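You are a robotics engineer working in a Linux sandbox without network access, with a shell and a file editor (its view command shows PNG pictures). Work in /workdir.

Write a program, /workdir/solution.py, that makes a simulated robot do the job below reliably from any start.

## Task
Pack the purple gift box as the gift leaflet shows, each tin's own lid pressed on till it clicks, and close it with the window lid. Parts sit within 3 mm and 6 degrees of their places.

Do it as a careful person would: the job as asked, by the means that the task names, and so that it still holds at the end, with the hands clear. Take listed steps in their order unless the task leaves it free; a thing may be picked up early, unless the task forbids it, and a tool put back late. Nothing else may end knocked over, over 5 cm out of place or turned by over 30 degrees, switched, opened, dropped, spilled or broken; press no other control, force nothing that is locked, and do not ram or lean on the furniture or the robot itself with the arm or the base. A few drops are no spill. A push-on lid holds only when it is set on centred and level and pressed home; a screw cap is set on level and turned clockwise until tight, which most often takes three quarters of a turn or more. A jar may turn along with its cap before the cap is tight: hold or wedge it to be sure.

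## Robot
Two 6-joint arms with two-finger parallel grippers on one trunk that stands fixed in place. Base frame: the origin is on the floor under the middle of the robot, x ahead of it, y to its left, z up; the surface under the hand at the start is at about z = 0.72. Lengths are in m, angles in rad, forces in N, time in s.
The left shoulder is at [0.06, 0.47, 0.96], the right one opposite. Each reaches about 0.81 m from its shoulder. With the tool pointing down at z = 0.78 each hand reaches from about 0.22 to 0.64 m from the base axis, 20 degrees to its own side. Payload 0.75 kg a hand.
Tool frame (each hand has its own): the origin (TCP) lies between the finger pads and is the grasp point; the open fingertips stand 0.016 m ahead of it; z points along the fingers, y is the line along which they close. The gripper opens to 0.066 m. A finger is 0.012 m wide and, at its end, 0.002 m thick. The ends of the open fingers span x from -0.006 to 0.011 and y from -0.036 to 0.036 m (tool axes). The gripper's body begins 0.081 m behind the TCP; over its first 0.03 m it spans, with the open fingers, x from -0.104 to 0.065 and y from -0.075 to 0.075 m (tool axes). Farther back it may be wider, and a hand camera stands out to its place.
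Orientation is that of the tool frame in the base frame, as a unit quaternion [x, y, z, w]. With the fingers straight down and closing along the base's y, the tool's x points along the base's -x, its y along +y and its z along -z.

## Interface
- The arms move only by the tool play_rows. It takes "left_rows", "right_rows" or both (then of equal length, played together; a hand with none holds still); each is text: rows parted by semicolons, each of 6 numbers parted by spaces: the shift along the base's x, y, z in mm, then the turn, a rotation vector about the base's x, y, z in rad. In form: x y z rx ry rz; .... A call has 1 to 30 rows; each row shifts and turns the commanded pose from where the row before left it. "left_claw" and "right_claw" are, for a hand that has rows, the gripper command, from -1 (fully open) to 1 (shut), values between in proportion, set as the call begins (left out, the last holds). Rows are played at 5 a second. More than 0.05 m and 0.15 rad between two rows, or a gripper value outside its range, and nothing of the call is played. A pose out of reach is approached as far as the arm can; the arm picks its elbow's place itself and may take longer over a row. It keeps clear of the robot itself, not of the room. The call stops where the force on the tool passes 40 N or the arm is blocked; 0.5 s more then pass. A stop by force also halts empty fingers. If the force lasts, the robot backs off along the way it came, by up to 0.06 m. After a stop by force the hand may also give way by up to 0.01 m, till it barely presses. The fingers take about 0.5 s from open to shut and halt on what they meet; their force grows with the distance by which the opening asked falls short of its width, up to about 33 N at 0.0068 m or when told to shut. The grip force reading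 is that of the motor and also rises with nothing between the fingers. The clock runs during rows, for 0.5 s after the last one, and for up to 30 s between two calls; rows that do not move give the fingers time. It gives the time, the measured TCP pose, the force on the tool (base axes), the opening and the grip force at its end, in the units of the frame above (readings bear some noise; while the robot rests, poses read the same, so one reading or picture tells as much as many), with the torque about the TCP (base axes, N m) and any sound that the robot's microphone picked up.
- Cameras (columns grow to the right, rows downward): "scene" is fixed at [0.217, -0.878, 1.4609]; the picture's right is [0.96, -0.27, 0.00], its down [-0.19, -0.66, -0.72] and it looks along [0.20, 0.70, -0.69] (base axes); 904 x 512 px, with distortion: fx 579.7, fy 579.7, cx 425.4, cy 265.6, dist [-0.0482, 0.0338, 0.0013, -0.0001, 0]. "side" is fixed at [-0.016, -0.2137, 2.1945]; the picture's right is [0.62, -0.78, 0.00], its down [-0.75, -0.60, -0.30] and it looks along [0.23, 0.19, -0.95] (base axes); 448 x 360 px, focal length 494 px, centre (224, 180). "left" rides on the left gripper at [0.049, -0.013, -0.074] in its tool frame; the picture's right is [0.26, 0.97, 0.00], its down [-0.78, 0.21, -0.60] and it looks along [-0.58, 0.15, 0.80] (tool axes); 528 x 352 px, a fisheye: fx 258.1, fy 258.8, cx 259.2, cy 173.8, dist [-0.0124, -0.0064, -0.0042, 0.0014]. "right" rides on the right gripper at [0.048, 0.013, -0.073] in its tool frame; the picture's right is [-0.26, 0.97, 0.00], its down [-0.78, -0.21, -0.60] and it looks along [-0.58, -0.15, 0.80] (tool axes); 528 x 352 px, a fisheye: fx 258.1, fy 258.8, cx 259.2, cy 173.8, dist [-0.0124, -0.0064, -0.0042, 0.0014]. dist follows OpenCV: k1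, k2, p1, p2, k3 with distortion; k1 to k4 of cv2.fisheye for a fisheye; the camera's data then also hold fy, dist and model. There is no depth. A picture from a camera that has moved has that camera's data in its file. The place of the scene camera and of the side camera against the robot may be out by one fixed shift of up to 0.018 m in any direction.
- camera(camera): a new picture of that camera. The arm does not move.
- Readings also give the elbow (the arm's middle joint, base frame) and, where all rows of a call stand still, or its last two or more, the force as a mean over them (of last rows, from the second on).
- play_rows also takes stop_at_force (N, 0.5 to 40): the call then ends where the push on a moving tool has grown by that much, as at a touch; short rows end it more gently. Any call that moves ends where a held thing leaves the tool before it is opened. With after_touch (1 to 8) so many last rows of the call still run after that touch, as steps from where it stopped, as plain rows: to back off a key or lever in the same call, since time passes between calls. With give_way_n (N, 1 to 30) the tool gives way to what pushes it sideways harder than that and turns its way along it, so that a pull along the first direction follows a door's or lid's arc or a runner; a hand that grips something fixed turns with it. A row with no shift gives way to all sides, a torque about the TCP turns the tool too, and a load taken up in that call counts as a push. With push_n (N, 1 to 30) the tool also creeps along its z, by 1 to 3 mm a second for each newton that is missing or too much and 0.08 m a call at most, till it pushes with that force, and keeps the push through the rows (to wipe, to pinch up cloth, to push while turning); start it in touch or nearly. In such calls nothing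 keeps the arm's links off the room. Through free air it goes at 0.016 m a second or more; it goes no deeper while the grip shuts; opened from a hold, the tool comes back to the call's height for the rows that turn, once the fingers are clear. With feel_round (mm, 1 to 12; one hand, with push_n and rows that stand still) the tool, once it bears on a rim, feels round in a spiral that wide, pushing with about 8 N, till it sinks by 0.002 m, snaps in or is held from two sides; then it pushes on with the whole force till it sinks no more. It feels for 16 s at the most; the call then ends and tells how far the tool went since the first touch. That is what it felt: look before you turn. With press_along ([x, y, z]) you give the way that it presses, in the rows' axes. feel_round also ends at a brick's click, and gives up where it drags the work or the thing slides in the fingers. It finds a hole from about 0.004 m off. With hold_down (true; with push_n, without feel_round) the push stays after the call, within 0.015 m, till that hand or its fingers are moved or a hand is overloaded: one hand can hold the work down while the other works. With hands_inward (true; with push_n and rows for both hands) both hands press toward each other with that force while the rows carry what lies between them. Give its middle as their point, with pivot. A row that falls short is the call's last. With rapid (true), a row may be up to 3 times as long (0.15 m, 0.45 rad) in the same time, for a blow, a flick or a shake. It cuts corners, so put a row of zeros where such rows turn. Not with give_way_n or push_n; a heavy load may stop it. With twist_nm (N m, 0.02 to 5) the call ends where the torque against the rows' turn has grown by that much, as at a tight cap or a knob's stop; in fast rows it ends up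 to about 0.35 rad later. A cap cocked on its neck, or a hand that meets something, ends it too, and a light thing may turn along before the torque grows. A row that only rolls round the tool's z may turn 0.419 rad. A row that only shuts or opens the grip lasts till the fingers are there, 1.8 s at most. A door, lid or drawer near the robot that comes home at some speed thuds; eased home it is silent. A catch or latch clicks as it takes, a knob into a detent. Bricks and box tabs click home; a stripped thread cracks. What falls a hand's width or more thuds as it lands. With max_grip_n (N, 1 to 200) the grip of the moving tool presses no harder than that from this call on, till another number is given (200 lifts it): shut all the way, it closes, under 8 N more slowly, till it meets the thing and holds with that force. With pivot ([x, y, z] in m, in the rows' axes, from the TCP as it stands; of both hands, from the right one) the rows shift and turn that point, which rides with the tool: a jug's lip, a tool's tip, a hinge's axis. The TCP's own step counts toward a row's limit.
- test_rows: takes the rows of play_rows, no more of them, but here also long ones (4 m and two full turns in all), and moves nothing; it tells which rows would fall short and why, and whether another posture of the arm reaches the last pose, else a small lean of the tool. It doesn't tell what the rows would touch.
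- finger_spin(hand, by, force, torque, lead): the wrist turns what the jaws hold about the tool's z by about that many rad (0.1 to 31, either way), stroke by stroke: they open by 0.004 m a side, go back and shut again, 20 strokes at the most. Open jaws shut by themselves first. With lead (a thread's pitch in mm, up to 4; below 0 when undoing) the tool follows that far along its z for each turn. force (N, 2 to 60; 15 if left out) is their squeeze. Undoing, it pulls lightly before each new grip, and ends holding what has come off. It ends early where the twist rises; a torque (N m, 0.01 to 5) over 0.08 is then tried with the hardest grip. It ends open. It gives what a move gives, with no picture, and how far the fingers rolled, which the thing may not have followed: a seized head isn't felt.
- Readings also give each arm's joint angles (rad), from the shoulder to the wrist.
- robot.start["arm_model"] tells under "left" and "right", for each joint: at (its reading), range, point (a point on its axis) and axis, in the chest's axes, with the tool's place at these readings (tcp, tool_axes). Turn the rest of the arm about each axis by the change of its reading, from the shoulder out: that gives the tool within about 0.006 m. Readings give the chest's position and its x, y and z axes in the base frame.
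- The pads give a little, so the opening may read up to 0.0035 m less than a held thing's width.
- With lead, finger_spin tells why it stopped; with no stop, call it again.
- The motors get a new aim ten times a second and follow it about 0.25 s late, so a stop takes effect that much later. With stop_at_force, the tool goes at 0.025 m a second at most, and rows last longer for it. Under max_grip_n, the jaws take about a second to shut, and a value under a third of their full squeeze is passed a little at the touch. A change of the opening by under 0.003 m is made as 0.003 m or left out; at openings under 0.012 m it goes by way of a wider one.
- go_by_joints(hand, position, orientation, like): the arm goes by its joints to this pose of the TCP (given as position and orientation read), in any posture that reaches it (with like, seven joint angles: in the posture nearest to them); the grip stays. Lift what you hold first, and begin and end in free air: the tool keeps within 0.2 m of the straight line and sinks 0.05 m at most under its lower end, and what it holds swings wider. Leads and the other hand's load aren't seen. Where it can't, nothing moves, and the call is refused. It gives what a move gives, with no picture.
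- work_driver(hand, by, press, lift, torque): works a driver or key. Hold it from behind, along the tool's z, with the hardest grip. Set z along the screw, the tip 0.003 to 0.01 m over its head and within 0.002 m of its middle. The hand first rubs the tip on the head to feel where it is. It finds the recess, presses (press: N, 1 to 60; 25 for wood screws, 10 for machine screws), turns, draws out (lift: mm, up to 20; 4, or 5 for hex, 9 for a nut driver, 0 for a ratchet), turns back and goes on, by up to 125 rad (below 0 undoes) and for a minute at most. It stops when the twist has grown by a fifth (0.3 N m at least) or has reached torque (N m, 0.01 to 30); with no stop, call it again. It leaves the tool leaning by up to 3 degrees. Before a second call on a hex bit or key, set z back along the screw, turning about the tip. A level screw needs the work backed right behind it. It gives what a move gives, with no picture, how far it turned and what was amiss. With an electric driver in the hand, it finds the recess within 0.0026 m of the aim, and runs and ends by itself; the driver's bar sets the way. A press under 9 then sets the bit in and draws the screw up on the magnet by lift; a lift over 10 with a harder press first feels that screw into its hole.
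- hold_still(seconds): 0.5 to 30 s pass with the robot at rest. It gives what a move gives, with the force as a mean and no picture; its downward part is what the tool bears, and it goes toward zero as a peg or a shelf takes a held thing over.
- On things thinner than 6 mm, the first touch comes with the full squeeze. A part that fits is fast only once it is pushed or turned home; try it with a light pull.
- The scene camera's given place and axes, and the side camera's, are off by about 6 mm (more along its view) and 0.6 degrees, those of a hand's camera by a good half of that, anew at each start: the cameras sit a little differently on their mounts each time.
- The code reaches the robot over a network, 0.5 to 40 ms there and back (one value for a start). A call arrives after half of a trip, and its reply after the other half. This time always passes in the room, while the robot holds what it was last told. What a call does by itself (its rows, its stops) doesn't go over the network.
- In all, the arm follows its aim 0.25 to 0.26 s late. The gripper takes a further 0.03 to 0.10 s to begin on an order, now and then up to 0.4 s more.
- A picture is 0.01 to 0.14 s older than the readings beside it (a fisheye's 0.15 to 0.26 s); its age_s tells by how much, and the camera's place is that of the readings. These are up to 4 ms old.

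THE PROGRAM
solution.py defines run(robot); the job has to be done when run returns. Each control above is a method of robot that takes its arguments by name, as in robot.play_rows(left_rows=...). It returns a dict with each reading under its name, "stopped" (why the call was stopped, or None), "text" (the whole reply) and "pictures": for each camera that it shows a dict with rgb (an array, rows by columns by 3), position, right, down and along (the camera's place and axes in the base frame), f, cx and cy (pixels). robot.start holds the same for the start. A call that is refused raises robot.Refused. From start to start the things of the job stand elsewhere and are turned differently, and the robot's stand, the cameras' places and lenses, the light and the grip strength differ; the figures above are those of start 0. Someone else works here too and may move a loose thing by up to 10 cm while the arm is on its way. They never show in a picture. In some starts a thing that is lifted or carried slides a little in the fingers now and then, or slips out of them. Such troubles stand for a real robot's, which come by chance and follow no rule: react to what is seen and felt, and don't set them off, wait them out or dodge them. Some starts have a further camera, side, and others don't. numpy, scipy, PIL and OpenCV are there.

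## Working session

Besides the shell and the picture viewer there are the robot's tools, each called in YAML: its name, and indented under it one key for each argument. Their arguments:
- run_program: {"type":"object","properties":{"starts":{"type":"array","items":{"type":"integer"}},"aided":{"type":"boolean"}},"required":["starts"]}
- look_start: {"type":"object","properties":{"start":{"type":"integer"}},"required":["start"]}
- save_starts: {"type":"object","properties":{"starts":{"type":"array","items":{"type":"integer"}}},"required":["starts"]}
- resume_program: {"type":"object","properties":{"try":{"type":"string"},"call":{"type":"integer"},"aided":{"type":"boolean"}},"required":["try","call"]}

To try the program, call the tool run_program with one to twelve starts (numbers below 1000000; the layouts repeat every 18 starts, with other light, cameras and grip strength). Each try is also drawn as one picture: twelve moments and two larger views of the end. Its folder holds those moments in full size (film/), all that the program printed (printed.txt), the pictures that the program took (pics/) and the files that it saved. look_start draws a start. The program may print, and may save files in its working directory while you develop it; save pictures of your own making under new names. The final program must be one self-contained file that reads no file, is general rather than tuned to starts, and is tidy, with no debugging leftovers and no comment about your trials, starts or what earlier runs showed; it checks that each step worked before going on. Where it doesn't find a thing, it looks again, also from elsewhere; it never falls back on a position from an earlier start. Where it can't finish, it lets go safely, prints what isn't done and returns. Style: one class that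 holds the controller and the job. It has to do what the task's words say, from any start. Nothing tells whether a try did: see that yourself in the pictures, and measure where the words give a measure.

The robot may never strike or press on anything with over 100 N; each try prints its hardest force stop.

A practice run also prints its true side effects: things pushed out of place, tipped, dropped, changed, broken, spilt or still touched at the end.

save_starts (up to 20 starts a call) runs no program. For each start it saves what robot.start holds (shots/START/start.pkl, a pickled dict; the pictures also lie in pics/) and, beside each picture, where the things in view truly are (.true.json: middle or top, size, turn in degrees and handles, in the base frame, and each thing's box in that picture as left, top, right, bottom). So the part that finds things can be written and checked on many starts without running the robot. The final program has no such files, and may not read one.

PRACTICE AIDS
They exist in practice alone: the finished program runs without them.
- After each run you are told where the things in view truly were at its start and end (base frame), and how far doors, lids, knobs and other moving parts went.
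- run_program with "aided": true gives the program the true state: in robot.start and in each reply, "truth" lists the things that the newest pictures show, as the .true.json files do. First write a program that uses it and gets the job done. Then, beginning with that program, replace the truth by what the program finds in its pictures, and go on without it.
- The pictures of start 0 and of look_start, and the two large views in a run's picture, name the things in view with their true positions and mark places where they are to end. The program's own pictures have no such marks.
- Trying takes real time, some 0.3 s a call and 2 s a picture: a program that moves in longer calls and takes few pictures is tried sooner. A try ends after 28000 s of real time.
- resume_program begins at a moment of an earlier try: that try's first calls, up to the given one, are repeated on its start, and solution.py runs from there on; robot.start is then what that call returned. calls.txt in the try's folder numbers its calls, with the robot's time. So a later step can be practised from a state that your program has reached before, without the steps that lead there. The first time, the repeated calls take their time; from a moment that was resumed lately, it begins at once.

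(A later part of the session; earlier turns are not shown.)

```bash
cd /workdir && cat build.sh && wc -l src/*.py && cat src/a_head.py src/b_arm.py
```

```text
#!/bin/bash
cd /workdir; cat src/[a-m]_*.py src/z_dev.py src/$1.py > solution.py; python3 -m py_compile solution.py
  129 src/a_head.py
  191 src/b_arm.py
  176 src/c_box.py
   29 src/x1.py
   30 src/z_dev.py
  555 total
"""Packs the candle gift box as its leaflet shows and closes it with the window lid."""
import cv2
import numpy as np
from scipy.ndimage import map_coordinates
from scipy.spatial.transform import Rotation

HANDS = ("left", "right")
UP = np.array([0.0, 0.0, 1.0])
TABLE = 0.72
MAT = 0.006
TIP = 0.016
OPEN = 0.066

# The box, in its own frame: x along the rows, y toward the tins, z = 0 on top of the insert.
INSERT = TABLE + 0.0125
POCKETS = np.array([[x, 0.0442, 0.0287] for x in (-0.069, 0.0, 0.069)]
                   + [[x, -0.0118, 0.0212] for x in (-0.0765, -0.0255, 0.0255, 0.0765)]
                   + [[x, -0.0557, 0.0156] for x in (-0.0765, -0.0255, 0.0255, 0.0765)])

# Half the width of each joint's friction band (rad).
FRICTION = np.array([0.0022, 0.018, 0.006, 0.002, 0.004, 0.003])


def turn(vector):
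    return cv2.Rodrigues(np.asarray(vector, float))[0]


def turn_of(matrix):
    return Rotation.from_matrix(matrix).as_rotvec()


def frame(matrix, origin):
    result = np.eye(4)
    result[:3, :3], result[:3, 3] = matrix, origin
    return result


def flat(x, y, z, yaw=0.0):
    return frame(turn([0, 0, yaw]), [x, y, z])


def inverse(pose):
    return frame(pose[:3, :3].T, -pose[:3, :3].T @ pose[:3, 3])


def apply(pose, points):
    return np.asarray(points) @ pose[:3, :3].T + pose[:3, 3]


def nudged(pose, step):
    """The pose shifted and turned about its own origin, along the base's axes."""
    return frame(turn(step[3:]) @ pose[:3, :3], pose[:3, 3] + step[:3])


def difference(a, b):
    return np.r_[a[:3, 3] - b[:3, 3], turn_of(a[:3, :3] @ b[:3, :3].T)]


def yaw_of(pose):
    return np.arctan2(pose[1, 0], pose[0, 0])


def wrap(angle, period=2 * np.pi):
    return (angle + period / 2) % period - period / 2


def skew(v):
    return np.array([[0, -v[2], v[1]], [v[2], 0, -v[0]], [-v[1], v[0], 0]])


def attitude(yaw, lean):
    """Tool axes with level jaws, the fingers leaning from straight down toward the given yaw."""
    cy, sy, cl, sl = np.cos(yaw), np.sin(yaw), np.cos(lean), np.sin(lean)
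    return np.array([[-cy * cl, -sy, cy * sl], [-sy * cl, cy, sy * sl], [-sl, 0, -cl]])


def ring(count):
    angles = np.arange(count) * 2 * np.pi / count
    return np.c_[np.cos(angles), np.sin(angles), np.zeros(count)]


def pixels(view, points):
    """Where points of the base frame show in a picture."""
    p = apply(inverse(view["pose"]), points)
    x, y, z = p[..., 0], p[..., 1], p[..., 2]
    k = view.get("dist", np.zeros(5))
    if view.get("model") == "fisheye":
        r = np.hypot(x, y) + 1e-12
        t = np.arctan2(r, z)
        t2 = np.minimum(t * t, 2.0)
        s = t * (1 + t2 * (k[0] + t2 * (k[1] + t2 * (k[2] + t2 * k[3])))) / r
        a, b = x * s, y * s
    else:
        x, y = x / np.maximum(z, 1e-3), y / np.maximum(z, 1e-3)
        r2 = np.minimum(x * x + y * y, 1.5)
        s = 1 + r2 * (k[0] + r2 * (k[1] + r2 * k[4]))
        a = x * s + 2 * k[2] * x * y + k[3] * (r2 + 2 * x * x)
        b = y * s + k[2] * (r2 + 2 * y * y) + 2 * k[3] * x * y
    return np.stack([view["f"] * a + view["cx"], view.get("fy", view["f"]) * b + view["cy"]], -1)


def sample(image, uv):
    """The image's values at the given places, zero outside it."""
    uv = np.clip(uv, -50, 2000).astype(np.float32)
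    grid = uv.reshape(len(uv), -1, 2)
    values = cv2.remap(image, grid[..., 0], grid[..., 1], cv2.INTER_LINEAR)
    return values.reshape(uv.shape[:-1] + image.shape[2:])


def plane(pose, half_x, half_y, step):
    """A grid of points on the xy plane of a frame; rows run along y, columns along x."""
    nx, ny = int(round(half_x / step)), int(round(half_y / step))
    x, y = np.meshgrid(np.arange(-nx, nx + 1) * step, np.arange(-ny, ny + 1) * step)
    return apply(pose, np.stack([x, y, 0 * x], -1))


class Packer:
    def __init__(self, robot):
        self.robot = robot
        self.reading = robot.start
        self.links, self.command, self.aim, self.bias, self.heading = {}, {}, {}, {}, {}
        self.errors = {hand: np.zeros(12) for hand in HANDS}
        self.sightings = []
        self.box_places = []
        self.box = None
        for hand in HANDS:
            self.read_links(hand)
            self.adopt_command(hand)

    # ---------------------------------------------------------------- kinematics

    def read_links(self, hand):
        model = self.robot.start["arm_model"][hand]
        used = [0, 1, 3, 4, 5, 6]
        chest = np.array(self.robot.start["chest position"]).round(3)
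        points = np.array(model["point"])[used] + chest
        tcp = np.array(model["tcp"]) + chest
        axes, at = np.array(model["axis"])[used], np.array(model["at"])[used]
        upper, fore, last = points[2] - points[1], points[4] - points[2], tcp - points[4]
        side = np.cross(UP, points[4] - points[1])
        signs = np.sign((axes * [UP, side, side, fore, side, last]).sum(1))
        lengths = np.linalg.norm([upper, fore, last], axis=1)
        out = np.cross(side, UP) / np.linalg.norm(side)
        self.links[hand] = dict(
            shoulder=points[1], lengths=lengths, signs=signs,
            crook=np.arctan2(upper @ out, upper[2]) - at[1] * signs[1],
            limits=np.sort(np.array(model["range"])[used] * signs[:, None], axis=1))

    def forward(self, hand, q, at=None):
        """The tool's pose at the joint angles q, and the Jacobian of the TCP or of another point."""
        link = self.links[hand]
        waist = turn([0, 0, q[0]])
        fore = waist @ turn([0, q[1] + q[2], 0])
        rolled = fore @ turn([0, 0, q[3]])
        tool = rolled @ turn([0, q[4], 0]) @ turn([0, 0, q[5]])
        upper = q[1] + link["crook"]
        elbow = link["shoulder"] + link["lengths"][0] * (waist @ [np.sin(upper), 0, np.cos(upper)])
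        wrist = elbow + link["lengths"][1] * fore[:, 2]
        tcp = wrist + link["lengths"][2] * tool[:, 2]
        axes = np.array([UP, waist[:, 1], waist[:, 1], fore[:, 2], rolled[:, 1], tool[:, 2]])
        origins = np.array([link["shoulder"], link["shoulder"], elbow, wrist, wrist, wrist])
        return frame(tool, tcp), np.r_[np.cross(axes, (tcp if at is None else at) - origins).T, axes.T]

    def solve(self, hand, pose):
        """Joint angles for a tool pose (elbow up), and how far the wrist is from the shoulder."""
        link = self.links[hand]
        a, b, c = link["lengths"]
        wrist = pose[:3, 3] - c * pose[:3, 2] - link["shoulder"]
        span = np.linalg.norm(wrist)
        bend = np.arccos(np.clip((span ** 2 - a * a - b * b) / (2 * a * b), -1, 1))
        waist = np.arctan2(wrist[1], wrist[0])
        upper = np.arctan2(np.hypot(*wrist[:2]), wrist[2]) - np.arctan2(b * np.sin(bend), a + b * np.cos(bend))
        m = (turn([0, 0, waist]) @ turn([0, upper + bend, 0])).T @ pose[:3, :3]
        q = [waist, upper - link["crook"], bend + link["crook"], np.arctan2(m[1, 2], m[0, 2]),
             np.arccos(np.clip(m[2, 2], -1, 1)), np.arctan2(m[2, 1], -m[2, 0])]
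        return np.array(q), span

    def joints_for(self, hand, pose):
        """The joint readings at which the tool truly has this pose."""
        return self.solve(hand, pose)[0] - self.errors[hand][:6]

    def slack(self, hand, pose):
        """Positive where the pose is well within reach: the least margin, in metres of stretch."""
        q, span = self.solve(hand, pose)
        q = q - self.errors[hand][:6]
        limits = self.links[hand]["limits"]
        spare = min(np.min(q - limits[:, 0]), np.min(limits[:, 1] - q)) - 0.08
        spare = min(spare, 1.3 - abs(q[3]), q[4] - 0.3)
        return min(self.links[hand]["lengths"][:2].sum() - 0.008 - span, span - 0.2, spare * 0.2)

    def read_tool(self, hand):
        axes = Rotation.from_quat(self.reading[hand + "_orientation"]).as_matrix()
        return frame(axes, self.reading[hand + "_position"])

    def joints(self, hand):
        return self.solve(hand, self.read_tool(hand))[0]

    def tool(self, hand):
        """The true pose of the tool."""
        return self.forward(hand, self.joints(hand) + self.errors[hand][:6])[0]

    # ---------------------------------------------------------------- motion

    def band(self, hand, q):
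        """Middle and half width of the lead that the command needs over the joints to move them."""
        lever = -self.forward(hand, q)[1][2, 1]
        half = FRICTION.copy()
        half[1] *= 0.25 + 0.75 * lever / 0.55
        return np.array([0, -half[1], 0, 0, 0, 0]), half

    def adopt_command(self, hand):
        """Takes the arm's present pose as its commanded one, as after a stop."""
        self.command[hand] = self.read_tool(hand)
        self.aim[hand] = self.joints(hand)
        self.bias[hand] = np.zeros(6)
        self.heading[hand] = np.zeros(6)

    def play(self, hand, aims, **options):
        """Plays one row for each set of commanded joint angles; False if the arm was stopped."""
        for first in range(0, len(aims), 30):
            rows = []
            for aim in aims[first:first + 30]:
                pose = self.forward(hand, aim)[0]
                step = difference(pose, self.command[hand]) * [1000, 1000, 1000, 1, 1, 1]
                rows.append(" ".join("%.5f" % value for value in step))
                self.command[hand], self.aim[hand] = pose, aim
            self.reading = self.robot.play_rows(**{hand + "_rows": ";".join(rows)}, **options)
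            if self.reading["stopped"]:
                self.adopt_command(hand)
                return False
        return True

    def spaced(self, hand, aims, stride):
        """The way through these joint aims, cut into rows of at most the given length."""
        rows, last = [], self.aim[hand]
        for aim in aims:
            jacobian = self.forward(hand, (last + aim) / 2)[1]
            step = jacobian @ (aim - last)
            count = max(np.linalg.norm(step[:3]) / stride, np.linalg.norm(step[3:]) / 0.125,
                        np.abs(aim - last).max() / 0.14, 1)
            count = int(np.ceil(count))
            rows += [last + (aim - last) * (i + 1) / count for i in range(count)]
            last = aim
        return rows

    def follow(self, hand, path, stride=0.035, rest=0, learn=True, **options):
        """Moves through a list of joint readings, leading each joint by its friction."""
        start = last = self.joints(hand)
        heading, aims = self.heading[hand].copy(), []
        for q in path:
            moving = np.abs(q - last) > 0.0004
            heading[moving] = np.sign(q - last)[moving]
            middle, half = self.band(hand, q)
            aim = q + middle + heading * half + self.bias[hand]
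            aim[2] = max(aim[2], self.links[hand]["crook"] + 0.17)
            aims.append(aim)
            last = q
        rows = self.spaced(hand, aims, stride)
        if not self.play(hand, rows + rows[-1:] * rest, **options):
            return False
        q = self.joints(hand)
        middle, half = self.band(hand, q)
        self.heading[hand] = heading
        if learn:
            self.bias[hand] = self.aim[hand] - q - middle - heading * half
        return True

    def line(self, hand, goal, start=None):
        """Joint readings along the straight way to a pose."""
        start = self.tool(hand) if start is None else start
        step = difference(goal, start)
        count = int(np.ceil(max(np.linalg.norm(step[:3]) / 0.03, np.linalg.norm(step[3:]) / 0.12, 1)))
        return [self.joints_for(hand, nudged(start, step * (i + 1) / count)) for i in range(count)]

    def travel(self, hand, goal, height):
        """Rises to the height, crosses over by the joints and comes down on the goal."""
        here = self.tool(hand)
        first = self.raised(hand, here, height)
        second = self.raised(hand, goal, height)
        a, b = self.joints_for(hand, first), self.joints_for(hand, second)
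        count = int(np.ceil(max(np.abs(b - a).max() / 0.12, np.linalg.norm(first[:3, 3] - second[:3, 3]) / 0.03, 1)))
        path = self.line(hand, first) if first[2, 3] > here[2, 3] + 0.002 else []
        for share in np.arange(1, count + 1) / count:
            q = a + (b - a) * share
            pose, jacobian = self.forward(hand, q + self.errors[hand][:6])
            q[1] += max(0, min(first[2, 3], second[2, 3]) - pose[2, 3]) / jacobian[2, 1]
            path.append(q)
        if second[2, 3] > goal[2, 3] + 0.002:
            path += self.line(hand, goal, second)
        return self.follow(hand, path, rest=1)

    def raised(self, hand, pose, height):
        """The pose lifted to a height, and drawn in as far as the arm's reach calls for."""
        if pose[2, 3] >= height:
            return pose
        return self.drawn_in(hand, frame(pose[:3, :3], [*pose[:2, 3], height]))

    def drawn_in(self, hand, pose):
        link = self.links[hand]
        wrist = pose[:3, 3] - link["lengths"][2] * pose[:3, 2] - link["shoulder"]
        limit = np.sqrt((link["lengths"][:2].sum() - 0.009) ** 2 - wrist[2] ** 2)
        excess = max(0, 1 - limit / np.hypot(*wrist[:2]))
        return frame(pose[:3, :3], pose[:3, 3] - excess * wrist * [1, 1, 0])

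    def settle(self, hand, goal, tolerance=0.0005, vertical=0.002, tries=5):
        """Corrects the tool's place till it is over the goal; gives the error that is left."""
        for attempt in range(tries + 1):
            error = difference(goal, self.tool(hand))
            near = np.hypot(*error[:2]) < tolerance and abs(error[2]) < vertical
            if attempt == tries or (near and np.linalg.norm(error[3:]) < 0.015):
                return error
            self.follow(hand, self.line(hand, goal), stride=0.012, rest=1)

    def grip(self, hand, width, force=None, rows=3):
        options = {hand + "_claw": float(np.clip(1 - 2 * width / OPEN, -1, 1))}
        if force is not None:
            options["max_grip_n"] = force
        self.play(hand, [self.aim[hand]] * rows, **options)
        return self.reading[hand + "_opening"]
```

```bash
cd /workdir && cat src/c_box.py src/z_dev.py src/x1.py; ls runs tmp
```

```text
    # ---------------------------------------------------------------- cameras and calibration

    def look(self, camera):
        """A new picture, with the camera's true pose as far as it is known."""
        view = dict(self.robot.camera(camera=camera)["pictures"][camera], camera=camera)
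        axes = np.column_stack([view["right"], view["down"], view["along"]])
        view["pose"] = frame(Rotation.from_matrix(axes).as_matrix(), view["position"])
        if camera in HANDS:
            view["joints"] = self.joints(camera)
            view["opening"] = self.reading[camera + "_opening"]
            view["mount"] = inverse(self.read_tool(camera)) @ view["pose"]
            view["tool"], view["pose"] = self.camera_pose(view)
        self.prepare(view)
        return view

    def camera_pose(self, view):
        errors = self.errors[view["camera"]]
        tool = self.forward(view["camera"], view["joints"] + errors[:6])[0]
        return tool, tool @ view["mount"] @ frame(turn(errors[9:]), errors[6:9])

    def prepare(self, view):
        rgb = cv2.GaussianBlur(view["rgb"].astype(np.float32), (0, 0), 0.6)
        r, g, b = cv2.split(cv2.GaussianBlur(rgb, (0, 0), 0.7) + 4)
        view["smooth"] = rgb
        view["purple"] = ((r > 1.2 * g) & (b > 1.15 * g) & (b > 0.7 * r)).astype(np.float32)
        view["cream"] = ((g > 110) & (r > 0.93 * g) & (r < 1.25 * g) & (b > 0.62 * g)).astype(np.float32)

    def search_box(self, view, centre, span, yaws, heights=(0.0,)):
        """Matches the insert's pattern of pockets; gives the best score and pose."""
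        step = 0.003
        spots = plane(np.eye(4), 0.135, 0.135, step)
        best = (0.0, None)
        for height in heights:
            grid = plane(flat(*centre[:2], INSERT + height), span + 0.135, span + 0.135, step)
            seen = sample(view["cream"] - view["purple"], pixels(view, grid))
            for yaw in yaws:
                local = spots @ turn([0, 0, yaw])
                card = (np.abs(local[..., 0]) < 0.103) & (np.abs(local[..., 1]) < 0.078)
                hole = (np.linalg.norm(local[..., None, :2] - POCKETS[:, :2], axis=-1) < POCKETS[:, 2]).any(-1)
                pattern = np.where(hole, -1 / hole.sum(), card / (card & ~hole).sum()).astype(np.float32)
                scores = cv2.matchTemplate(seen, pattern, cv2.TM_CCORR) / 2
                row, column = np.unravel_index(scores.argmax(), scores.shape)
                if scores[row, column] > best[0]:
                    best = (scores[row, column], flat(*grid[row + len(spots) // 2, column + len(spots) // 2], yaw))
        return best

    @staticmethod
    def edge_profiles(view, image, points, tangents, outward, reach):
        """Slopes of an image across the given model edges, every half pixel out to the reach."""
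        uv = pixels(view, points)
        along = pixels(view, points + 1e-4 * tangents) - uv
        normals = np.c_[along[:, 1], -along[:, 0]] / np.linalg.norm(along, axis=1)[:, None]
        normals *= np.sign((normals * (pixels(view, points + 1e-4 * outward) - uv)).sum(1))[:, None]
        offsets = np.arange(-reach - 1, reach + 1.01, 0.5)
        values = sample(image, uv[:, None] + offsets[:, None] * normals[:, None])
        inside = ((uv > reach + 2) & (uv < np.array(image.shape[1::-1]) - reach - 3)).all(1)
        return uv, normals, offsets[2:-2], values[:, 4:] - values[:, :-4], inside

    @staticmethod
    def peaks(offsets, slopes):
        k = slopes[:, 1:-1].argmax(1) + 1
        rows = np.arange(len(k))
        a, b, c = slopes[rows, k - 1], slopes[rows, k], slopes[rows, k + 1]
        return offsets[k] + 0.25 * np.clip((a - c) / np.minimum(a - 2 * b + c, -1e-6), -1, 1), b

    @staticmethod
    def align(view, pose, points, targets, normals, scale, prior, spread):
        """Moves a pose till its points show on the edges found; gives it, the misses and their weight."""
        stiffness = np.diag((0.5 / np.asarray(spread)) ** 2)
        for _ in range(4):
            world = apply(pose, points)
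            uv = pixels(view, world)
            misses = ((uv - targets) * normals).sum(1)
            pull = np.stack([((pixels(view, world + 1e-5 * e) - uv) * normals).sum(1) for e in np.eye(3)], 1) / 1e-5
            jacobian = np.c_[pull, np.cross(world - pose[:3, 3], pull)]
            weights = 1 / (1 + (misses / scale) ** 2) ** 2
            information = jacobian.T @ (jacobian * weights[:, None])
            step = np.linalg.solve(information + stiffness,
                                   stiffness @ difference(prior, pose) - jacobian.T @ (weights * misses))
            pose = nudged(pose, step)
        return pose, misses, information

    def fit_box(self, view, guess, spread, reaches=(7, 5, 3, 2, 2)):
        """Fits the pockets' rims in a picture; gives the pose, its information and the edge count."""
        around = np.tile(ring(32), (len(POCKETS), 1))
        rims = np.repeat(POCKETS, 32, axis=0)
        points = rims * [1, 1, 0] + around * rims[:, 2:]
        green = np.ascontiguousarray(view["smooth"][..., 1])
        pose = guess
        for reach in reaches:
            outward = around @ pose[:3, :3].T
            world = apply(pose, points)
            uv, normals, offsets, slopes, good = self.edge_profiles(
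                view, green, world, np.cross(pose[:3, 2], outward), outward, reach)
            shifts, strength = self.peaks(offsets, slopes)
            good &= (strength > 18) & (sample(view["purple"], pixels(view, world - 0.007 * outward)) > 0.5)
            if good.sum() < 20:
                return guess, np.zeros((6, 6)), 0
            targets = uv + shifts[:, None] * normals
            pose, misses, information = self.align(
                view, pose, points[good], targets[good], normals[good], reach / 2, guess, spread)
        return pose, information, int((np.abs(misses) < 0.7).sum())

    def add_sighting(self, view, pose, information):
        """Refines the arms' joint offsets, the cameras' mounts and the box's place with one more sighting."""
        if not self.box_places:
            self.box_places.append(np.array([*pose[:2, 3], yaw_of(pose)]))
        arm = np.r_[np.c_[np.eye(3), -skew(pose[:3, 3] - view["tool"][:3, 3])], np.c_[np.zeros((3, 3)), np.eye(3)]]
        noise = np.linalg.inv(information + np.eye(6)) * 0.6 ** 2
        noise += arm @ np.diag(np.r_[[0.0003] * 3, [0.0015] * 3] ** 2) @ arm.T
        self.sightings.append(dict(
            camera=view["camera"], joints=view["joints"], mount=view["mount"], place=len(self.box_places) - 1,
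            seen=inverse(view["pose"]) @ pose, whiten=np.linalg.inv(np.linalg.cholesky(noise))))
        self.adjust()

    def sighting_miss(self, sighting):
        """How a sighting disagrees with the present estimates, and how that changes with them."""
        hand = sighting["camera"]
        camera = self.camera_pose(sighting)[1]
        pose = camera @ sighting["seen"]
        x, y, yaw = self.box_places[sighting["place"]]
        jacobian = np.zeros((6, 24 + 3 * len(self.box_places)))
        first = 12 * HANDS.index(hand)
        jacobian[:, first:first + 6] = self.forward(hand, sighting["joints"] + self.errors[hand][:6], pose[:3, 3])[1]
        jacobian[:3, first + 6:first + 9] = jacobian[3:, first + 9:first + 12] = camera[:3, :3]
        jacobian[:3, first + 9:first + 12] = -skew(pose[:3, 3] - camera[:3, 3]) @ camera[:3, :3]
        jacobian[[0, 1, 5], 24 + 3 * sighting["place"] + np.arange(3)] = -1
        return sighting["whiten"] @ difference(pose, flat(x, y, INSERT, yaw)), sighting["whiten"] @ jacobian

    def adjust(self):
        spread = np.array([0.02, 0.007, 0.007, 0.05, 0.01, 0.04, 0.003, 0.003, 0.006, 0.006, 0.006, 0.006])
        stiffness = np.r_[np.tile(spread ** -2, 2), np.ones(3 * len(self.box_places))]
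        for _ in range(3):
            information = np.diag(stiffness)
            gradient = stiffness * np.r_[self.errors["left"], self.errors["right"], np.zeros(len(stiffness) - 24)]
            for sighting in self.sightings:
                miss, jacobian = self.sighting_miss(sighting)
                weight = 1 / max(1.0, np.linalg.norm(miss) / 4)
                information += weight * jacobian.T @ jacobian
                gradient += weight * jacobian.T @ miss
            self.covariance = np.linalg.inv(information)
            step = -self.covariance @ gradient
            for index, hand in enumerate(HANDS):
                self.errors[hand] = self.errors[hand] + step[12 * index:12 * index + 12]
            self.box_places = list(np.array(self.box_places) + step[24:].reshape(-1, 3))
        x, y, yaw = self.box_places[-1]
        self.box = flat(x, y, INSERT, yaw)

    def viewpoint(self, hand, target, distance, swing, lean):
        """A pose from which the hand's camera sees the target clear of the fingers."""
        toward = target[:2] - self.links[hand]["shoulder"][:2]
        axes = attitude(np.arctan2(toward[1], toward[0]) + swing, lean)
        sight = axes @ [-0.25, 0, 0.97]
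        tcp = target - distance * sight - axes @ [0.049, 0, -0.074]
        tcp[2] = max(tcp[2], TABLE + 0.12)
        return self.drawn_in(hand, frame(axes, tcp))

    def calibrate(self, hand):
        """Looks at the box from several sides to learn where the hand and its camera truly are."""
        for distance, swing, lean in ((0.27, 0.0, 0.1), (0.22, -1.3, -0.15), (0.2, -2.6, -0.5), (0.25, -1.5, 0.1),
                                      (0.2, -0.3, 0.4), (0.19, 0.2, -0.2), (0.22, 1.3, 0.0), (0.25, 2.6, -0.2),
                                      (0.2, 2.3, -0.55), (0.19, 0.7, 0.25)):
            goal = self.viewpoint(hand, self.box[:3, 3], distance, swing, lean)
            if self.slack(hand, goal) < 0:
                continue
            self.travel(hand, goal, TABLE + 0.12)
            view = self.look(hand)
            score, guess = self.search_box(view, self.box[:3, 3], 0.05, yaw_of(self.box) + np.arange(-3, 4) * 0.04,
                                           (-0.012, 0, 0.012))
            if guess is None:
                continue
            pose, information, count = self.fit_box(view, guess, [0.02] * 3 + [0.05] * 3, (9, 7, 5, 3, 2, 2))
            if count > 110:
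                self.add_sighting(view, pose, information)
            self.note("calib", hand, round(float(score), 2), count, difference(pose, self.box) * 1000)


import pickle, time
np.set_printoptions(precision=1, suppress=True, linewidth=200)
class Dev(Packer):
    def __init__(s, robot):
        s.pics=[]; s.moves=[]; s.tag=''; s.truth=robot.start.get('truth'); s.lines=[]
        super().__init__(robot)
    def note(s,*a):
        s.lines.append('[%.0f] '%s.reading['clock']+' '.join(str(x) for x in a))
    def look(s,camera):
        rob=s.robot
        class W:
            def camera(_,camera):
                r=rob.camera(camera=camera); s.truth=r.get('truth'); return r
        s.robot=W()
        try: v=super().look(camera)
        finally: s.robot=rob
        s.pics.append(dict({k:x for k,x in v.items() if k in('rgb','f','fy','cx','cy','dist','model','camera','pose','tool','joints','mount','opening')},tag=s.tag,truth=s.truth,clock=s.reading['clock'],box=s.box))
        s.note('pic',len(s.pics)-1,camera,s.tag)
        return v
    def play(s,hand,aims,**o):
        q0=s.joints(hand); ok=super().play(hand,aims,**o)
        s.moves.append((hand,q0,aims[-1],s.joints(hand),ok,{k:v for k,v in s.reading.items() if k not in('truth','pictures')},o))
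        t=s.reading['text']
        if not ok or not t.startswith('clock') or 'sound' in t: s.note('!!',s.reading['stopped'],[l for l in t.split('\n') if not l.startswith(('left_','right_','chest','clock')) and 'joints allow' not in l])
        return ok
    def things(s,name): return [t for t in s.truth if name in t['name']]
    def save(s):
        pickle.dump(dict(pics=s.pics,moves=s.moves,errors=s.errors,links=s.links,start={k:v for k,v in s.robot.start.items() if k!='pictures'}),open('log.pkl','wb'))
        open('log.txt','w').write('\n'.join(s.lines)+'\n')
def run(robot):
    s=Dev(robot)
    try: job(s)
    finally: s.save()
def job(s):
    T0={t['name']+str(i):t for i,t in enumerate(s.truth)}
    b=s.things('box')[0]; s.box=flat(*b['centre'][:2],INSERT,np.radians(b['yaw']))
    park=lambda h: s.travel(h,frame(attitude(0,0),[0.33,0.47*(1 if h=='left' else -1),0.98]),0.9)
    T=s.read_tool('left'); s.reading=s.robot.go_by_joints(hand='left',position=[0.33,0.47,0.98],orientation=[0,1,0,0]); s.adopt_command('left')
    s.follow('right',s.line('right',nudged(s.tool('right'),np.array([-.0,-.05,.02,0,0,0]))),stop_at_force=0.5)
    for h in ('right','left'):
        s.tag='calib'; s.calibrate(h); s.note('errors',s.errors[h]*1000,np.sqrt(np.diag(s.covariance))[12*HANDS.index(h):][:12]*1000,'box',s.box_places, [round(np.linalg.norm(s.sighting_miss(x)[0]),1) for x in s.sightings])
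        sg=1 if h=='left' else -1; s.tag='survey'
        for x,y in((0.36,0.2),(0.55,0.22),(0.58,0.42),(0.36,0.42)):
            s.travel(h,s.viewpoint(h,np.array([x,y*sg,TABLE]),0.27,0,0.1),0.86); s.look(h)
        for t in T0.values():
            if 'box' in t['name'] or t['centre'][1]*sg<0: continue
            c=np.array(t['centre']); s.tag='close '+t['name']
            d=c[:2]-s.links[h]['shoulder'][:2]; D=np.linalg.norm(d)
            G=s.drawn_in(h,frame(attitude(np.arctan2(d[1],d[0]),np.clip((D-0.57)/0.2,0,0.5)),c+[0,0,t['size'][2]/2+0.045]))
            s.travel(h,G,0.83); s.look(h)
        if h=='left':
            s.tag='lid'
            for sw in(-2.4,-1.2,0,1.2,2.4):
                G=s.viewpoint(h,np.array([b['centre'][0]+0.12,b['centre'][1]+0.35,0.78]),0.17,sw,0.2 if abs(sw)<1.5 else -0.2)
                if s.slack(h,G)>0: s.travel(h,G,0.86); s.look(h)
        park(h); s.tag='fingers'
        for w in(0.045,0.025,0,0.066): s.grip(h,w); s.look(h)
    s.look('scene')
runs:
002_start7
003_start0
004_start1
004_start13
004_start2
005_start0
006_start0
007_start0
007_start16
007_start5

tmp:
a.png
b.png
base.py
boxfit.py
c.png
fr.py
geo.py
kin.py
maps.py
pnp.pkl
rect1.py
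sheet.py
tr.py
```

```bash
cd /workdir && cat runs/007_start5/log.txt | cut -c1-260 | head -80; cat tmp/sheet.py tmp/tr.py; ls runs/007_start5
```

```text
[2] !! stopped in row 1 (right hand): the force on the tool changed by as much as was asked; the commanded pose now lies on the row's line, as far along as the tool got ["stopped in row 1 (right hand): the force on the tool changed by as much as was asked; the
[5] pic 0 right calib
[5] calib right 0.76 315 [-9.1 19.4  2.3 50.5 24.3  0. ]
[8] pic 1 right calib
[8] calib right 0.68 297 [-2.9  0.4  0.6  2.4  5.2 20.8]
[12] pic 2 right calib
[12] calib right 0.72 298 [  0.8   0.7   0.8   9.3  16.1 -44.7]
[16] pic 3 right calib
[16] calib right 0.72 304 [ 0.  -1.7  1.1 -7.1 -3.8  3.9]
[20] pic 4 right calib
[20] calib right 0.77 308 [ -0.3   0.8   0.    5.1  -1.1 -10.3]
[22] pic 5 right calib
[22] calib right 0.8 339 [-2.3  0.3  0.3  1.7  2.6  5.5]
[25] pic 6 right calib
[25] calib right 0.77 315 [ 3.6  2.6  3.8 11.2 -7.9  3.7]
[28] pic 7 right calib
[28] calib right 0.66 301 [ 0.  -1.5 -0.4 -7.6  1.   8.7]
[30] pic 8 right calib
[30] calib right 0.74 284 [ 0.3  0.9  1.3  1.   2.9 -2.7]
[35] pic 9 right calib
[35] calib right 0.73 290 [-1.4 -0.3 -0.9  2.9  7.5 -5.2]
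[35] errors [ -0.9   8.5 -11.  -47.4  26.1 -41.7   1.3  -1.1  -2.1  -0.1   1.6  -0.3] [19.7  2.4  3.6  0.8  1.6  6.3  0.4  0.3  0.5  0.9  3.6  4.8] box [array([ 0.5,  0. , -1.6])] [np.float64(3.9), np.float64(4.1), np.float64(2.2), np.float64(3.7), np.float64(
[39] pic 10 right survey
[41] pic 11 right survey
[43] pic 12 right survey
[46] pic 13 right survey
[48] pic 14 right close gold gift candle
[51] pic 15 right close black gift candle
[54] pic 16 right close silver gift candle
[57] pic 17 right close pink wax melt
[60] pic 18 right close green wax melt
[63] pic 19 right close orange wax melt
[68] pic 20 right close blue match tube
[72] pic 21 right fingers
[74] pic 22 right fingers
[75] pic 23 right fingers
[76] pic 24 right fingers
[80] pic 25 left calib
[80] calib left 0.73 281 [ -9.8  10.7  -2.7 -13.6  66.5 104.6]
[83] pic 26 left calib
[83] calib left 0.71 289 [-1.6  5.2  1.9 -1.1  3.3 11. ]
[88] pic 27 left calib
[88] calib left 0.7 255 [-0.7  0.4 -0.2  0.3  7.2  0.1]
[92] pic 28 left calib
[92] calib left 0.78 319 [-3.1 -0.1  0.9  3.6  9.2  7.2]
[96] pic 29 left calib
[96] calib left 0.7 259 [ 0.8  0.  -0.4 -5.3  4.9 -0.7]
[99] pic 30 left calib
[99] calib left 0.71 246 [ 0.1  1.4  0.3  2.4 -3.1  2.6]
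[102] pic 31 left calib
[102] calib left 0.74 280 [-0.6 -0.4 -0.6 -0.4  4.   2.1]
[105] pic 32 left calib
[105] calib left 0.73 300 [-0.7 -0.3 -0.4 -4.2  4.2  4.2]
[107] pic 33 left calib
[107] calib left 0.7 286 [ 0.2 -1.   0.4 -7.8  1.9 -3. ]
[111] pic 34 left calib
[111] calib left 0.7 265 [ 0.7  0.9  0.2  2.9 -5.3 -4.2]
[111] errors [-30.3   8.4 -14.9  44.3 -34.   83.6  -0.5   3.8   2.6   3.9   0.1   2.6] [0.8 1.9 2.4 0.8 1.1 6.2 0.3 0.3 0.5 1.  3.6 4.8] box [array([ 0.5,  0. , -1.6])] [np.float64(3.9), np.float64(4.0), np.float64(1.9), np.float64(3.8), np.float64(2.4), np.fl
[114] pic 35 left survey
[116] pic 36 left survey
[118] pic 37 left survey
[120] pic 38 left survey
[122] pic 39 left close red tea light cup
[124] pic 40 left close tea light refill
[127] pic 41 left close red tea light cup
[129] pic 42 left close tea light refill
[132] pic 43 left close red tea light cup
[134] pic 44 left close tea light refill
[136] pic 45 left close red tea light cup
[138] pic 46 left close tea light refill
[143] pic 47 left lid
[147] pic 48 left lid
[150] pic 49 left lid
[154] pic 50 left lid
[157] pic 51 left lid
[164] pic 52 left fingers
[165] pic 53 left fingers
[166] pic 54 left fingers
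[168] pic 55 left fingers
[168] pic 56 scene fingers
import sys, cv2, numpy as np
def sheet(files, out, cols=2, scale=1.0, labels=None):
    ims=[]
    for i,f in enumerate(files):
        im=cv2.imread(f) if isinstance(f,str) else f
        if scale!=1: im=cv2.resize(im,None,fx=scale,fy=scale,interpolation=cv2.INTER_AREA if scale<1 else cv2.INTER_CUBIC)
        im=im.copy()
        if labels: 
            cv2.putText(im,str(labels[i]),(4,16),0,0.55,(0,0,0),3); cv2.putText(im,str(labels[i]),(4,16),0,0.55,(0,255,255),1)
        ims.append(im)
    h=max(i.shape[0] for i in ims); w=max(i.shape[1] for i in ims)
    rows=(len(ims)+cols-1)//cols
    S=np.zeros((rows*h,cols*w,3),np.uint8)
    for k,im in enumerate(ims):
        S[(k//cols)*h:(k//cols)*h+im.shape[0],(k%cols)*w:(k%cols)*w+im.shape[1]]=im
    cv2.imwrite(out,S)
import json,glob
def truth(s):
    out={}
    for f in sorted(glob.glob(f'/workdir/shots/{s}/pics/*.true.json')):
        for t in json.load(open(f))['things']:
            out[(t['name'],tuple(t['centre']))]=t
    return list(out.values())
calls.txt
film
film.png
log.pkl
log.txt
pics
printed.txt
solution.py
```

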